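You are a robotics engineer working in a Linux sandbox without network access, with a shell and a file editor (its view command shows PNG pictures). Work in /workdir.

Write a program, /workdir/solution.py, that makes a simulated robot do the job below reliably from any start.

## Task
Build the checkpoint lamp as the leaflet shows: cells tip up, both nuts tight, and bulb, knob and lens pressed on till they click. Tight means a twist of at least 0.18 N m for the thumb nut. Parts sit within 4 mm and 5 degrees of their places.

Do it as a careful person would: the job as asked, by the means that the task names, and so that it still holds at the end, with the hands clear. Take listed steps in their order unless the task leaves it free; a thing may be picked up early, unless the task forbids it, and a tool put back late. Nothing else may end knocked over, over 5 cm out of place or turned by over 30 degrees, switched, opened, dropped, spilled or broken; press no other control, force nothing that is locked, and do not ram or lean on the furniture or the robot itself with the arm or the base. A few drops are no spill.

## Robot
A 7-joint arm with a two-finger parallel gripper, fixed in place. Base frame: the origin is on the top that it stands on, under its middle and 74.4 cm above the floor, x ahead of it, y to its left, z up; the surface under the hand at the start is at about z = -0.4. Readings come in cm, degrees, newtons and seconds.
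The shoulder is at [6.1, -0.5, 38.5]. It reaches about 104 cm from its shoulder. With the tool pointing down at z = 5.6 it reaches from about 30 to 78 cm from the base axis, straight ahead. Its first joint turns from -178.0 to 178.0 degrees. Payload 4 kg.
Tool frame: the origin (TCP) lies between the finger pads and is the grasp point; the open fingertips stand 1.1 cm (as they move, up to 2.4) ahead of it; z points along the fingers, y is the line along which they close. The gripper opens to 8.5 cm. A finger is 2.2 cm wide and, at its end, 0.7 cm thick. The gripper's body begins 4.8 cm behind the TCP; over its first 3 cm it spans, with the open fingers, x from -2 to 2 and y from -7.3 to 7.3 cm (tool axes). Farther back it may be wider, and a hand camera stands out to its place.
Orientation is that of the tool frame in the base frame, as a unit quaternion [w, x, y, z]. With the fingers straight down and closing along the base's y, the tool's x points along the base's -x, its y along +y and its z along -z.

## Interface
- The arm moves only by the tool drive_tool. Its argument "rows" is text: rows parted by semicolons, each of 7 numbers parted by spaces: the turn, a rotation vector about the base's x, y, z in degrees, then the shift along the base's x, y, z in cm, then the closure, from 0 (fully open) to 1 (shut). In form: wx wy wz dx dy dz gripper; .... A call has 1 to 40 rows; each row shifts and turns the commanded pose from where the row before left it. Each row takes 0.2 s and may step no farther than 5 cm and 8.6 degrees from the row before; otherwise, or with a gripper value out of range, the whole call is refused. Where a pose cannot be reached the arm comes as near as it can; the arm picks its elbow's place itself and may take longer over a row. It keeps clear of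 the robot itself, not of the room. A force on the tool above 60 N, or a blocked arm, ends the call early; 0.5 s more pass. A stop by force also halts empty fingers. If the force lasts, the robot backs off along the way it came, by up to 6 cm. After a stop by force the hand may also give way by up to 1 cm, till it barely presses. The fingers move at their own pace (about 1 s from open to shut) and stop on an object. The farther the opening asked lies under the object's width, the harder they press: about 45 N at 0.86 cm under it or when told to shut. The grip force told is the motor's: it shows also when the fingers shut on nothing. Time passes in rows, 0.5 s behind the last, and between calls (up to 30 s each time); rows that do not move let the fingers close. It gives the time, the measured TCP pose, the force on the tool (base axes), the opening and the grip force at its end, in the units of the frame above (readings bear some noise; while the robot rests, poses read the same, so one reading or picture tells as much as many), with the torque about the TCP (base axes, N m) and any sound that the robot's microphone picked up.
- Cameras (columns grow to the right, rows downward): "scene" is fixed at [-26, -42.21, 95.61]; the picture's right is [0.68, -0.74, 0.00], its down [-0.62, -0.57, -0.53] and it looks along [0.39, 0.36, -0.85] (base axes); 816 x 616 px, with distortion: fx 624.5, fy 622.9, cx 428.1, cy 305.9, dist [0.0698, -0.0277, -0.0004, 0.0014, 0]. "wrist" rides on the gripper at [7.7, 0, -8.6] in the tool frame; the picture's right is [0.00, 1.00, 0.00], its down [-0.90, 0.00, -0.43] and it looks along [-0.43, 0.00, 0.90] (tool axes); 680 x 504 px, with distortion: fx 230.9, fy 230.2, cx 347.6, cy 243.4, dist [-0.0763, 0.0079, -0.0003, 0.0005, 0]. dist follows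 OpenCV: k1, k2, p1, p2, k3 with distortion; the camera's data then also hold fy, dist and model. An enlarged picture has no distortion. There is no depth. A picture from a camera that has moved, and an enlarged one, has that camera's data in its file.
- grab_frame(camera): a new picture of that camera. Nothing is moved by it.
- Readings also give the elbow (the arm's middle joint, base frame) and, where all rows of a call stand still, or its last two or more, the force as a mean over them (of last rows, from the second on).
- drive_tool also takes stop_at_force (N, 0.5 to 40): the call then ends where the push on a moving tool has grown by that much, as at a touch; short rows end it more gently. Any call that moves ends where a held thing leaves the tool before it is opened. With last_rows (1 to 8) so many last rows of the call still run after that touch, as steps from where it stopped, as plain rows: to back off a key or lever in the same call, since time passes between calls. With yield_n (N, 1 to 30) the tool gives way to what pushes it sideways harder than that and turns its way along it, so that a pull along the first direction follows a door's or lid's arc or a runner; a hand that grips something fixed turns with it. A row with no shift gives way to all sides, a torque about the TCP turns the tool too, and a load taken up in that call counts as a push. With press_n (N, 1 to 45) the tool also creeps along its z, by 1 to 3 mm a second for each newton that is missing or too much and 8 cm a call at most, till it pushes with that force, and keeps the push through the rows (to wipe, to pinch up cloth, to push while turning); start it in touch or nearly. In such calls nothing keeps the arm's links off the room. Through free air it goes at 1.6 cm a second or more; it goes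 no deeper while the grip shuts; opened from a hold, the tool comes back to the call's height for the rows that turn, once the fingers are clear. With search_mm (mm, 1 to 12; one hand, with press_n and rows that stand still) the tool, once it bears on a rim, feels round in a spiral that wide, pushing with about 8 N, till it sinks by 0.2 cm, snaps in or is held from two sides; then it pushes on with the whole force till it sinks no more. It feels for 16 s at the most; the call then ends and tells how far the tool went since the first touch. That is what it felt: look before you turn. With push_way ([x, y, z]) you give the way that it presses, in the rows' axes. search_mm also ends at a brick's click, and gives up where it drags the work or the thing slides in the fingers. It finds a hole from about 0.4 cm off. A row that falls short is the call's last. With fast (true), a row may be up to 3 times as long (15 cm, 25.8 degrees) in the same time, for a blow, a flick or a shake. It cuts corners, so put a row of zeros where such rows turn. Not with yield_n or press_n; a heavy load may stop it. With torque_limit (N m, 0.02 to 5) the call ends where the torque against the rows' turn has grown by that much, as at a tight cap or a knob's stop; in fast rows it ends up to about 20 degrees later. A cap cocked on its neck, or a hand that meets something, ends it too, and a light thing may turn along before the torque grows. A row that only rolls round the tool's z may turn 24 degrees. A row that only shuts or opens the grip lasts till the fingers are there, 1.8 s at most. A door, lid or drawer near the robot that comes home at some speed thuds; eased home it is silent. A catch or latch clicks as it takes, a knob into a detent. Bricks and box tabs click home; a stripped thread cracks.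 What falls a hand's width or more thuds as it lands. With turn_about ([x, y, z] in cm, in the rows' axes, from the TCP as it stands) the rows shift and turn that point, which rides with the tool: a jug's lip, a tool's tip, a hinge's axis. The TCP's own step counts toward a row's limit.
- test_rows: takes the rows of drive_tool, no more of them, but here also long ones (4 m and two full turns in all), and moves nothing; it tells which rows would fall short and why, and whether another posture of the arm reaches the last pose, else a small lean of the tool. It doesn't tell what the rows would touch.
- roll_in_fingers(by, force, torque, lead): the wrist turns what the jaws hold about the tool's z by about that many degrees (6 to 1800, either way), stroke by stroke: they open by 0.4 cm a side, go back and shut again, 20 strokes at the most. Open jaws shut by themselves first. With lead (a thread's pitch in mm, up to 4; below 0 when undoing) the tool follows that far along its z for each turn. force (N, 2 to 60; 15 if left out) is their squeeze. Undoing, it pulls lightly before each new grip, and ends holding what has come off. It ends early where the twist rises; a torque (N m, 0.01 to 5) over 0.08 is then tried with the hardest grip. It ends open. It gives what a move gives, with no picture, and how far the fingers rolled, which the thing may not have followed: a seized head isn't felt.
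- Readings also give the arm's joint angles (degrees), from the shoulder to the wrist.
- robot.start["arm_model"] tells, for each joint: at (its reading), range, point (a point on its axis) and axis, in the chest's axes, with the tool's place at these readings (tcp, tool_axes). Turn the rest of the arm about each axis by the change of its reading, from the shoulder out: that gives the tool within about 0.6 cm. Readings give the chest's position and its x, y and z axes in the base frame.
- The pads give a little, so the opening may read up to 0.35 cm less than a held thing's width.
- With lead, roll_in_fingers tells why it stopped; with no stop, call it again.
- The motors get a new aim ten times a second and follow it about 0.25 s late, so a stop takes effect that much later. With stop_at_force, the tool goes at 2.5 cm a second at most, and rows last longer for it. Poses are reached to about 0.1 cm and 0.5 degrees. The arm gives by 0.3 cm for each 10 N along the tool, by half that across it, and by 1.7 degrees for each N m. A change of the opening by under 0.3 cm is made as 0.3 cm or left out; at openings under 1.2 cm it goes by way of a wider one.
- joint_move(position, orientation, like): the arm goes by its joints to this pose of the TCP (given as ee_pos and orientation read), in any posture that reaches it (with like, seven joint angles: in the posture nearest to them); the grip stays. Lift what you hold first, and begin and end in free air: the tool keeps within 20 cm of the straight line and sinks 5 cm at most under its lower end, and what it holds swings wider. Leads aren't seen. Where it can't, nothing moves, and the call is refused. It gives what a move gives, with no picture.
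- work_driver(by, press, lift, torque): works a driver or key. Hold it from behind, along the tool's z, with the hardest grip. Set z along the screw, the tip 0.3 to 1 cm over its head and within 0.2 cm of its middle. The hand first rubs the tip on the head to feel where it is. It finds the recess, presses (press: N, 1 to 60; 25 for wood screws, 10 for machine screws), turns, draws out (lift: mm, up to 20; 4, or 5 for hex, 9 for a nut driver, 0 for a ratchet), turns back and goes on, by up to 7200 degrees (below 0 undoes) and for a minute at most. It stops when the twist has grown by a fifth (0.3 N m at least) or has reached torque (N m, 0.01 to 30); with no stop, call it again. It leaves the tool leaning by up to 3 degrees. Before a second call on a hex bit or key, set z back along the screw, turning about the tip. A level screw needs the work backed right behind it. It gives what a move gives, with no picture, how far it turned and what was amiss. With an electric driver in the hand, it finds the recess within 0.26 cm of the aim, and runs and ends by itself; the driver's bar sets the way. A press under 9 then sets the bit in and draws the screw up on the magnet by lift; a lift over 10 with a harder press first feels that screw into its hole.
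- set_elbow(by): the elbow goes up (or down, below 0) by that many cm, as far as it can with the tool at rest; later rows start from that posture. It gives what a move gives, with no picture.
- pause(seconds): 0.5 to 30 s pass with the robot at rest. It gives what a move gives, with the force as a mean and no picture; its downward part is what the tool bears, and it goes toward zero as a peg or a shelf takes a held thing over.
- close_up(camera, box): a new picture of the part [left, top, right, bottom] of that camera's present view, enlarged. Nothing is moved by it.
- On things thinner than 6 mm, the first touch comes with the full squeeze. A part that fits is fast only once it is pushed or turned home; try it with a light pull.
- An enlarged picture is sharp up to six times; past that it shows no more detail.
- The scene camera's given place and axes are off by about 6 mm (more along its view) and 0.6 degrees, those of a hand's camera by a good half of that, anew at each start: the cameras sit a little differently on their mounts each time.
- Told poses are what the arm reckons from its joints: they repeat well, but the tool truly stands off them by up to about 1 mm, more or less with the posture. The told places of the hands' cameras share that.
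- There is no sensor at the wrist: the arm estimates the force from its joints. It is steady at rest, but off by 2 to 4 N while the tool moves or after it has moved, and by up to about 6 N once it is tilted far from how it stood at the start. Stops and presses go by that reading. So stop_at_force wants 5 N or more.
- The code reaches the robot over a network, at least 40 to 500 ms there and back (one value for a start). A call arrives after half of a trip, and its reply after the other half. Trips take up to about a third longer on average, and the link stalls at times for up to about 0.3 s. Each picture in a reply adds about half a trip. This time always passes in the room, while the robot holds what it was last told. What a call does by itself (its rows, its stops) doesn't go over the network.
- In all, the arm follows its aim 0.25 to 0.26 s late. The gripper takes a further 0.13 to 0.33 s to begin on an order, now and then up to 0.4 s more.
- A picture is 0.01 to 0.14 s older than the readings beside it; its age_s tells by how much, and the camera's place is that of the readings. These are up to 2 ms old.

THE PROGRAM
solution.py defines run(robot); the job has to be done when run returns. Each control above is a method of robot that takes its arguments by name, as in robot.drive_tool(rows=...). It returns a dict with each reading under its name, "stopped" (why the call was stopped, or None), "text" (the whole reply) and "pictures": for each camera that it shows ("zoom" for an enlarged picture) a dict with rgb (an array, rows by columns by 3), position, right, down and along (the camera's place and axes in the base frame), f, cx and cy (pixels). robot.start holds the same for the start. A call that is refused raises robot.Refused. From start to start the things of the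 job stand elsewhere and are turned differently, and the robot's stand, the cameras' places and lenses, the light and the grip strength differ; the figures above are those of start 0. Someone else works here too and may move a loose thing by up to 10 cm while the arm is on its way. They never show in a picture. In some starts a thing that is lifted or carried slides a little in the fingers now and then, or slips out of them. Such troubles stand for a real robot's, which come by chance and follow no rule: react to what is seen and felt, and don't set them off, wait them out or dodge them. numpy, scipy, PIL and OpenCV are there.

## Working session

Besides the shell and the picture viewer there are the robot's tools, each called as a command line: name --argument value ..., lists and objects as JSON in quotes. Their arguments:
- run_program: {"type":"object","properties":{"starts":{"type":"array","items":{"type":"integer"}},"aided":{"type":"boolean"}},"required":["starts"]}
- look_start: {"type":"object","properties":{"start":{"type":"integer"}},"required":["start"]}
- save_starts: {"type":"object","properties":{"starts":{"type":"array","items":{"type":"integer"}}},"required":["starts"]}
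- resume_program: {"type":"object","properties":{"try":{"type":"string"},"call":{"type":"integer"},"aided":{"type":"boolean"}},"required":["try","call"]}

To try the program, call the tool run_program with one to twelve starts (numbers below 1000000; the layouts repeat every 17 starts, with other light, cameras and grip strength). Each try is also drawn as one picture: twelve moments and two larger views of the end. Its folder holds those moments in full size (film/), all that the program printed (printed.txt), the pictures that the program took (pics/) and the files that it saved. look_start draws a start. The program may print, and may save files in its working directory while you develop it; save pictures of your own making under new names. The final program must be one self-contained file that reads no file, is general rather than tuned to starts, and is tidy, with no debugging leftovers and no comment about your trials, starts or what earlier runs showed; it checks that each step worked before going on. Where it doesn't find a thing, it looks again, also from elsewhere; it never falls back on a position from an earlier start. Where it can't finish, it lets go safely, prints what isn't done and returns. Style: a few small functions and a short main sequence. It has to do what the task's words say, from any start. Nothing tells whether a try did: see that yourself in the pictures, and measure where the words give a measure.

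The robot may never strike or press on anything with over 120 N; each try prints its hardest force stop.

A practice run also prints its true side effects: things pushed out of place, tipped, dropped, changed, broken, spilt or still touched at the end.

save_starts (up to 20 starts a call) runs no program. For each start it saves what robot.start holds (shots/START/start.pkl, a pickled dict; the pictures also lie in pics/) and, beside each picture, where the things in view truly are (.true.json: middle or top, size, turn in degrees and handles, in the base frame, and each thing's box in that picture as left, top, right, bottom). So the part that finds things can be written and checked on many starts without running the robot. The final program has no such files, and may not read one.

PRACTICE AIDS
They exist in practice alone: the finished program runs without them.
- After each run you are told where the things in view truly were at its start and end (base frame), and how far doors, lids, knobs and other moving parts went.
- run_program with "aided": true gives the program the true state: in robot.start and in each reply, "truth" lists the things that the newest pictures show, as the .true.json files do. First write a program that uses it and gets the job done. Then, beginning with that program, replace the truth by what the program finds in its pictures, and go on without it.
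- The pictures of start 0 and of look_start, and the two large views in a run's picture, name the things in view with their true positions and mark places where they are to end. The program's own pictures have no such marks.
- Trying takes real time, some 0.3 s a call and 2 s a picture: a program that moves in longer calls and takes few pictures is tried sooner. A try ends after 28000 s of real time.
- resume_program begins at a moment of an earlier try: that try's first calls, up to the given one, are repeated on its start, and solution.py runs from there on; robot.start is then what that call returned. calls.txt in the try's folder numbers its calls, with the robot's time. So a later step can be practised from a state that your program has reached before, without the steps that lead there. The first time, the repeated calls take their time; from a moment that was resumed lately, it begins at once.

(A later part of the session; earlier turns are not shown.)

```bash
cd /workdir && ls && wc -l src/*.py && cat build.sh
```

```text
__pycache__
build.sh
data
dev
m.png
m2.png
m3.png
mont.py
old
pics
runs
shots
solution.py
src
start0
  472 src/a.py
 1030 src/b.py
   19 src/drops.py
   92 src/hooks.py
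   23 src/lay.py
 1636 total
#!/bin/sh
# solution.py = clean source + development hooks + optional extra line
cat src/a.py src/b.py src/hooks.py > solution.py; [ -n "$1" ] && echo "$1" >> solution.py; python3 -m py_compile solution.py
```

```bash
cd /workdir && cat src/a.py
```

```text
"""Builds the checkpoint lamp: cells, cover, thumb nuts, reflector ring, bulb, knob and lens.

Parts are found by matching drawings of them to the wrist camera's pictures and measured by
their edges. Lengths are in cm and angles in degrees; a pose is a 4 x 4 matrix in the base frame.
"""
from collections import namedtuple
from contextlib import suppress
from dataclasses import dataclass, replace
from itertools import product

import cv2
import numpy as np
from scipy import ndimage, optimize
from scipy.spatial.transform import Rotation


class Failed(Exception):
    """A step could not be done."""


# ---------------------------------------------------------------- poses

inverse, length = np.linalg.inv, np.linalg.norm


def shift(x=0, y=0, z=0):
    pose = np.eye(4)
    pose[:3, 3] = x, y, z
    return pose


def turn(x=0, y=0, z=0):
    pose = np.eye(4)
    pose[:3, :3] = cv2.Rodrigues(np.radians([x, y, z]))[0]
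    return pose


def moved(pose, points):
    return points @ np.swapaxes(pose[..., :3, :3], -1, -2) + pose[..., None, :3, 3]


def difference(start, end):
    """The turn and the shift, in base axes, that lead from one pose to another."""
    rotation = Rotation.from_matrix(end[:3, :3] @ start[:3, :3].T)
    return np.r_[rotation.as_rotvec(degrees=True), end[:3, 3] - start[:3, 3]]


def apart(points, point):
    """The level distance."""
    return length((points - point)[..., :2], axis=-1)


# ---------------------------------------------------------------- the kit

# Colours as they differ from the table's: log brightness, log red/green, log green/blue.
YELLOW, OCHRE, ORANGE, RED = (.05, .12, .7), (-.7, .15, .45), (-.25, .5, .55), (-.3, .55, -.1)
WHITE, GREY, BLACK, HOLE = (.35, -.09, -.22), (.15, -.05, -.13), (-.7, -.05, -.15), (-1.3, -.1, -.25)
BLUE, LEMON, MAROON, BROWN = (-.45, -.08, -.3), (.35, 0, .2), (-1.4, .55, -.1), (-.9, .6, .55)

Piece = namedtuple('Piece', 'colour points')


def lathe(colour, *profile, at=(0, 0)):
    """A convex turned piece, from pairs of radius and height."""
    circle = np.exp(2j * np.pi * np.arange(48) / 48)
    rims = [np.c_[at[0] + r * circle.real, at[1] + r * circle.imag, [h] * 48] for r, h in profile]
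    return Piece(colour, np.vstack(rims))


def slab(colour, x, y, *heights):
    return Piece(colour, np.array(list(product((-x, x), (-y, y), heights))))


@dataclass
class Hold:
    """Where the fingers pinch a part, how far their tips reach past that point, and how the hand may be turned."""
    height: float
    width: float
    depth: float
    shoulder: float = -np.inf
    offset: float = 0
    cant: float = 0
    spins: tuple = tuple(range(0, 360, 10))
    tilts: tuple = tuple(range(-180, 180, 5))


@dataclass(eq=False)
class Kind:
    """A part at its nominal size, upright, with the origin in the middle of its foot.

    It goes into its seat by its entry, falls the last of that by its drop, and can rest tipped by these angles.
    """
    name: str
    pieces: list
    hold: Hold = None
    entry: float = 0
    drop: float = 0
    rests: tuple = (0, 90, 180)


BASE_DECK, COVER_DECK = 4.9, 3.33
BORES = list(product((-2.8, 2.8), (-2.7, 2.7)))
STUDS = [(-8, 0), (8, 0)]
PIN = (5.5, -4.25)

BASE = Kind('base', [slab(BLACK, 12, 7.5, .3, .8), slab(OCHRE, 10.5, 6, 1.2, BASE_DECK),
                     slab(YELLOW, 10.5, 6, BASE_DECK),
                     *[lathe(OCHRE, (1.72, BASE_DECK), at=at) for at in BORES],
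                     *[lathe(GREY, (.32, 8.23), (.32, 9.6), (.2, 10), at=at) for at in STUDS]],
            Hold(4.2, 5.15, .8, spins=(46, 134, 226, 314)))
COVER = Kind('cover', [slab(OCHRE, 10.5, 6, 0, 3.33), slab(YELLOW, 10.5, 6, 3.33),
                       *[lathe(HOLE, (.43, 3.33), at=at) for at in STUDS],
                       lathe(BLACK, (3.91, 3.33), (3.91, 3.96)), lathe(OCHRE, (3.45, 3.96)),
                       lathe(GREY, (.26, 4.43), at=PIN), lathe(BLACK, (1.49, 3.33), (1.49, 5.76)),
                       lathe(HOLE, (.62, 5.76))],
             Hold(4.7, 2.98, 1.05, shoulder=COVER_DECK), entry=5.1)
CELL = Kind('cell', [lathe(BLUE, (1.67, 0), (1.67, 4.1)), lathe(GREY, (1.67, 4.1), (1.67, 5.6)),
                     lathe(WHITE, (1.6, 5.7))],
            Hold(4.8, 3.3, 1.2), entry=3.1)
NUT = Kind('thumb nut', [lathe(BLACK, (.8, 0), (.8, .55)), lathe(BLACK, (1.33, .55), (1.33, 1.5), (1.23, 1.6)),
                         lathe(HOLE, (.33, 1.6)), lathe(HOLE, (.33, 0))],
           Hold(1.05, 2.66, .7), entry=1.77, rests=(0, 46, 90, 180))
RING = Kind('reflector ring', [lathe(GREY, (2.8, .9), (1.9, 1.8)), lathe(WHITE, (1.9, 1.8)),
                               lathe(BLACK, (1.58, 1.8))],
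            Hold(.55, 5.6, .4), entry=2.43, drop=.7)
BULB = Kind('bulb', [lathe(GREY, (.57, 0), (.57, 1.2)), lathe(WHITE, (1.1, 1.2), (1.1, 2.25)),
                     *[lathe(LEMON, (1.11, h), (1.11, h + .55)) for h in (2.25, 3.2, 4.15)],
                     *[lathe(WHITE, (1.11, h), (1.11, h + .4)) for h in (2.8, 3.75)],
                     lathe(WHITE, (1.1, 4.7), (1.1, 5.12), (.82, 5.4))],
            Hold(3.9, 2.2, .8), entry=1.2)
KNOB = Kind('knob', [lathe(RED, (.84, 0), (.8, 1.55), (.65, 1.7)), lathe(MAROON, (.32, 0))],
            Hold(1.1, 1.65, .6), entry=1.1)
LENS = Kind('lens', [lathe(ORANGE, (4.35, 0), (4.27, 7.44), (3.75, 8.08)), lathe(BLACK, (1.38, 8.08), (1.38, 10)),
                     lathe(BROWN, (4.05, 0))],
            Hold(9.1, 2.8, .8, shoulder=8.08), entry=.63, rests=(0, 90, 141))
STUD = Kind('stud', [lathe(GREY, (.32, 0), (.32, 1.37), (.2, 1.77))])
SLABS = (BASE, COVER)


@dataclass(eq=False)
class Part:
    kind: Kind
    pose: np.ndarray
    scale: float
    score: float = 0

    def pieces(self):
        return [Piece(colour, moved(self.pose, points * self.scale)) for colour, points in self.kind.pieces]

    def points(self):
        return np.vstack([piece.points for piece in self.pieces()])

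    def middle(self):
        points = self.points()
        return (points.min(0) + points.max(0)) / 2

    def lowest(self):
        return min(self.pose[2, 3], self.points()[:, 2].min())

    def tipped(self):
        """0 for a part that stands, 90 for one on its side and 180 for one on its head."""
        return round(np.degrees(np.arccos(np.clip(self.pose[2, 2], -1, 1))))

    def is_lying(self):
        return 0 < self.tipped() < 180

    def is_oblong(self):
        return self.kind in SLABS or self.is_lying()

    def at(self, x, y, z):
        return self.pose @ shift(*np.multiply((x, y, z), self.scale))

    def held_by(self, hold):
        return replace(self, kind=replace(self.kind, hold=hold))

    def grip_width(self):
        return self.kind.hold.width * self.scale

    def grip_point(self):
        return self.at(0, self.kind.hold.offset, self.kind.hold.height)


def resting(kind, scale, level, tipped, yaw):
    """The part resting at a level, tipped and turned by these angles, with its middle over the origin."""
    part = Part(kind, turn(z=yaw) @ turn(y=tipped), scale)
    lowest = part.points()[:, 2].min() if tipped else 0
    return replace(part, pose=shift(*-part.middle()[:2], level - lowest) @ part.pose)


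def resting_ways(kind, scale, level, tipped):
    """The resting part in all the turns that look different."""
    yaws = range(0, 360, 15) if 0 < tipped < 180 else range(0, 180, 10) if kind in SLABS else [0]
    return [resting(kind, scale, level, tipped, yaw) for yaw in yaws]


# ---------------------------------------------------------------- pictures

COLOUR_WEIGHTS = np.array([1, 3, 1.7], np.float32)
TO_COLOUR = np.array([[1 / 3, 1, 0], [1 / 3, -1, 1], [1 / 3, 0, -1]], np.float32) * COLOUR_WEIGHTS


class View:
    """An enlarged wrist picture. All views share one mount: the camera's pose against its told one."""

    def __init__(self, picture, mount):
        axes = np.array([picture['right'], picture['down'], picture['along']]).T
        self.told = shift(*picture['position']) @ turn(*Rotation.from_matrix(axes).as_rotvec(degrees=True))
        self.mount, self.f, self.centre = mount, picture['f'], (picture['cx'], picture['cy'])
        self.image = np.log(cv2.GaussianBlur(np.float32(picture['rgb']) + 12, (0, 0), 1)) @ TO_COLOUR
        self.clear = np.pad(np.ones(np.subtract(self.image.shape[:2], 4), np.uint8), 2)

    def camera(self):
        return self.told @ self.mount

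    def eye(self):
        return self.camera()[:3, 3]

    def project(self, points):
        local = moved(inverse(self.camera()), points)
        return local[:, :2] / np.maximum(local[:, 2:], 1) * self.f + self.centre

    def hide(self, points):
        fill(self.clear, self.project(points), 0)


def fill(canvas, pixels, value):
    hull = cv2.convexHull(np.float32(pixels))
    cv2.fillConvexPoly(canvas, np.int32(np.round(hull * 16)), float(value), shift=4)


def draw(parts, eye, project, shape):
    """For each pixel the number of the piece that is seen there, or -1. The parts stand on one axis."""
    clouds = [piece.points for part in parts for piece in part.pieces()]
    levels = [(points - eye) @ parts[0].pose[:3, 2] for points in clouds]
    canvas = np.full(shape, -1, np.int16)
    for k in np.argsort([k / 100 - max(level.min(), -level.max()) for k, level in enumerate(levels)]):
        fill(canvas, project(clouds[k]), k)
    return canvas


def sample(image, pixels):
    mode = cv2.INTER_CUBIC if image.ndim == 3 else cv2.INTER_NEAREST
    return cv2.remap(image, np.float32(pixels), None, mode)


def steepness(image):
    return length(cv2.morphologyEx(image, cv2.MORPH_GRADIENT, np.ones((3, 3))), axis=2)


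def with_edges(image):
    return np.dstack([image, .8 * cv2.blur(np.tanh(2 * steepness(image)), (3, 3))])


def likeness(image, pieces, drawing, window):
    """For each place of a drawing in an image, how well the two agree within the window; 1 at best."""
    def correlate(picture, kernel):
        return cv2.matchTemplate(picture, kernel, cv2.TM_CCORR)

    colours = with_edges(np.float32([piece.colour for piece in pieces] + [(0, 0, 0)])[drawing] * COLOUR_WEIGHTS)
    colours = (colours - colours[window].mean(0)) * window[..., None]
    window = np.float32(window)
    spread = correlate((image ** 2).sum(2), window)
    spread -= sum(correlate(channel, window) ** 2 for channel in cv2.split(image)) / window.sum()
    expected = (colours ** 2).sum() + 1e-6
    return correlate(image, colours) / np.sqrt(expected * (np.abs(spread) + expected / 10))


def surround(drawing):
    """The drawn pixels and a margin round them."""
    drawn = drawing >= 0
    return cv2.distanceTransform(np.uint8(~drawn), cv2.DIST_L2, 3) < .25 * np.sqrt(drawn.sum())


def resemblance(view, part, others=(), slack=0):
    """How like the part a view looks, and by how many pixels the part has to shift, within the slack, for that."""
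    pieces = [piece for thing in (part, *others) for piece in thing.pieces()]
    pixels = view.project(part.points())
    step = np.ptp(pixels, axis=0).max() / 40
    corner = (pixels.min(0) + pixels.max(0)) / 2 - 30 * step
    drawing = draw([part, *others], view.eye(), lambda points: (view.project(points) - corner) / step, (61, 61))
    window = surround(drawing) & (sample(view.clear, corner + step * np.mgrid[:61, :61].T) > 0)
    if not window.any():
        return 0, (0, 0)
    image = sample(view.image, corner + step * np.mgrid[-slack:61 + slack, -slack:61 + slack].T)
    _, best, _, where = cv2.minMaxLoc(likeness(with_edges(image), pieces, drawing, window))
    return best, step * np.subtract(where, slack)


class Chart:
    """A square grid over the table."""

    def __init__(self, centre, radius, step):
        self.corner, self.step = np.subtract(centre[:2], radius), step
        self.shape = (int(2 * radius / step) + 1,) * 2

    def project(self, points):
        return (points[..., :2] - self.corner) / self.step

    def places(self):
        return self.corner + self.step * np.indices(self.shape).T

    def mosaic(self, views, level):
        """The views laid onto one level, and how well each place is seen."""
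        total, weights = np.zeros((*self.shape, 3), np.float32), np.full(self.shape, 1e-9, np.float32)
        points = np.c_[self.places().reshape(-1, 2), np.full(weights.size, level)]
        for view in views:
            weight = sight(view, points.reshape(*self.shape, 3))
            total += weight[..., None] * sample(view.image, view.project(points).reshape(*self.shape, 2))
            weights += weight
        return total / weights[..., None], weights


def sight(view, points):
    """How well a view shows a grid of points: best from near, from above and away from its borders."""
    rays = view.eye() - points
    distance = length(rays, axis=2)
    border = cv2.distanceTransform(view.clear, cv2.DIST_L2, 3)
    border = sample(border, view.project(points.reshape(-1, 3)).reshape(*distance.shape, 2))
    return np.float32(np.minimum(border / 30, 1) ** 2 * (rays[..., 2] / distance) ** 4 * (50 / distance) ** 2)


# ---------------------------------------------------------------- measuring by edges

Edges = namedtuple('Edges', 'view points normals pixels weights')
X, Y, Z, ROLL, PITCH, YAW, SIZE = range(7)
MOUNT = list(range(7, 13))
LEEWAY = np.array([2, 2, 2, 20, 20, 20, .05, .4, .4, .4, .4, .4, .4])


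def outline(view, points):
    """Evenly spaced points on the contour of a convex piece, and their outward normals in the picture."""
    pixels = view.project(points)
    hull = cv2.convexHull(np.float32(pixels), returnPoints=False)[:, 0]
    hull = np.r_[hull, hull[0]]
    sides = np.diff(pixels[hull], axis=0)
    way = np.r_[0, np.cumsum(length(sides, axis=1) + 1e-9)]
    count = int(np.clip(way[-1] / 5, 12, 120))
    marks = (np.arange(count) + .5) * way[-1] / count
    side = np.searchsorted(way, marks) - 1
    normals = sides[side][:, ::-1] * (1, -1) / np.diff(way)[side, None]
    return np.array([np.interp(marks, way, column) for column in points[hull].T]).T, normals


def find_edges(view, part, others, reach):
    """The picture's edges that lie within reach of the part's visible contours."""
    contours = [outline(view, piece.points) for piece in part.pieces()]
    owner = np.concatenate([[k] * len(contour[0]) for k, contour in enumerate(contours)])
    points, normals = map(np.vstack, zip(*contours))
    per_cm = view.f / length(view.eye() - part.middle())
    span = max(2.5, reach * per_cm)
    offsets = np.arange(-span - 2, span + 2.1, .5)
    pixels = view.project(points)
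    lines = pixels[:, None] + normals[:, None] * offsets[:, None]
    drawing = draw([part, *others], view.eye(), view.project, view.clear.shape)
    visible = (sample(drawing, (pixels - 1.5 * normals)[None])[0] == owner) & sample(view.clear, lines).all(1)
    light = np.exp(sample(view.image, lines) @ inverse(TO_COLOUR))
    profiles = light / light.mean(1, keepdims=True) @ TO_COLOUR
    contrast = length(profiles[:, 2:] - profiles[:, :-2], axis=2)
    peak = np.argmax((contrast * np.exp(-.7 * (offsets[1:-1] / span) ** 2))[:, 2:-2], axis=1) + 2
    before, top, after = (contrast[np.arange(len(peak)), peak + k] for k in (-2, 0, 2))
    offset = offsets[peak + 1] + np.clip((after - before) / np.maximum(4 * top - 2 * (before + after), 1e-6), -1, 1)
    found = pixels + normals * offset[:, None]
    own = moved(inverse(part.pose), points) / part.scale
    return Edges(view, own[visible], normals[visible] / span, found[visible], np.clip(top[visible] / .05, 0, 1) ** 2)


def misses(edges, part):
    """How far each edge lies from its contour, as a share of the reach."""
    return np.concatenate([((e.view.project(moved(part.pose, e.points * part.scale)) - e.pixels) * e.normals).sum(1)
                           for e in edges])


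def fit(views, part, free, others=(), reaches=(.5, .3, .15, .1)):
    """The part adjusted in the free ways till it meets the edges; its score is the share that it meets."""
    mount, middle = views[0].mount.copy(), shift(*part.middle())

    def adjusted(values):
        change = np.zeros(len(LEEWAY))
        change[free] = values * LEEWAY[free]
        views[0].mount[:] = mount @ shift(*change[7:10]) @ turn(*change[10:])
        pose = shift(*change[:3]) @ middle @ turn(*change[3:6]) @ inverse(middle) @ part.pose
        return Part(part.kind, pose, part.scale + change[SIZE])

    values, unit = np.zeros(len(free)), np.eye(len(free))
    for reach in reaches:
        edges = [find_edges(view, adjusted(values), others, reach) for view in views]
        strength = np.concatenate([e.weights for e in edges])
        miss = misses(edges, adjusted(values))
        slopes = np.array([misses(edges, adjusted(values + 1e-4 * step)) - miss for step in unit]) / 1e-4
        step = np.zeros(len(free))
        for spread in (1, .5, .25, .25, .25):
            weighted = slopes * strength / (spread ** 2 + (miss + step @ slopes) ** 2)
            step = -np.linalg.solve(weighted @ slopes.T + unit, weighted @ miss + values)
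        values += step
    result = adjusted(values)
    met = strength * np.exp(-(misses(edges, result) / .5) ** 2)
    return replace(result, score=met.sum() / (len(met) + 3))


# ---------------------------------------------------------------- finding

def seeds(views, shapes, centre, radius):
    """Rough poses at which a mosaic of the views looks like one of these shapes seen from above."""
    size = length(np.ptp(shapes[0].points()[:, :2], axis=0))
    chart = Chart(centre, radius + size, np.clip(size / 40, .2, .5))
    stencil = Chart((0, 0), round(.7 * size / chart.step) * chart.step, chart.step)
    heights = [piece.points[:, 2].mean() for piece in shapes[0].pieces()]
    drawing = draw(shapes[:1], (0, 0, 100), stencil.project, stencil.shape)
    image, seen = chart.mosaic(views, np.median(np.take(heights, drawing[drawing >= 0])))
    image, scores = with_edges(image), []
    for shape in shapes:
        drawing = draw([shape], (0, 0, 100), stencil.project, stencil.shape)
        scores.append(likeness(image, shape.pieces(), drawing, surround(drawing)))
    best, which = np.max(scores, axis=0), np.argmax(scores, axis=0)
    peaks = np.argwhere((best == ndimage.maximum_filter(best, stencil.shape[0] // 2)) & (best > .2))
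    found = []
    for row, column in sorted(peaks, key=lambda peak: -best[tuple(peak)])[:25]:
        shape = shapes[which[row, column]]
        place = chart.corner - stencil.corner + chart.step * np.array([column, row])
        found.append(replace(shape, pose=shift(*place) @ shape.pose, score=best[row, column]))
    return found


def best_views(views, part):
    """The views that show the part best, from up to three sides."""
    quality = np.array([sight(view, part.middle()[None, None]).item() for view in views])
    best = []
    for k in np.argsort(-quality):
        if quality[k] >= .1 * quality.max() and all(length(views[k].eye() - view.eye()) > 5 for view in best):
            best.append(views[k])
    return best[:3]


def snap(view, part):
    """The part shifted level to where the view looks most like it."""
    score, pixels = resemblance(view, part, slack=14)
    ends = view.project(part.middle() + np.eye(3) * (1, 1, 0))
    return replace(part, pose=shift(*pixels @ np.linalg.pinv(ends[:2] - ends[2])) @ part.pose, score=score)


def measure(views, part, others=()):
    """The part fitted to the best views, scored by its edges and its colours."""
    views = best_views(views, part)
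    part = fit(views, part, [X, Y] + [YAW] * part.is_oblong(), others)
    return replace(part, score=part.score * np.mean([resemblance(view, part, others)[0] for view in views]))


def swivelled(part, angle):
    return replace(part, pose=shift(*part.middle()) @ turn(z=angle) @ shift(*-part.middle()) @ part.pose)


def likely_ways(views, seed):
    """The ways in which the part at a seed may be turned."""
    if not seed.is_lying():
        return [swivelled(seed, angle) for angle in (0, 6, -6, 180, 186, 174)] if seed.is_oblong() else [seed]
    view = best_views(views, seed)[0]
    ways = [snap(view, swivelled(seed, angle)) for angle in range(0, 360, 15)]
    return [seed, swivelled(seed, 180), best_of(ways), ways[ways.index(best_of(ways)) - 12]]


def way_up(views, part):
    """The part in the resting pose that best fits these close views and the level that it rests on."""
    found = []
    for tipped in part.kind.rests:
        for way in resting_ways(part.kind, part.scale, part.lowest(), tipped):
            way = snap(views[0], replace(way, pose=shift(*part.middle()[:2]) @ way.pose))
            found.append(measure(views, fit(views, way, [X, Y, Z] + [YAW] * way.is_oblong())))
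    return max(found, key=lambda way: way.score - abs(way.lowest() - part.lowest()))


def best_of(parts):
    return max(filter(None, parts), key=lambda part: part.score, default=None)
```

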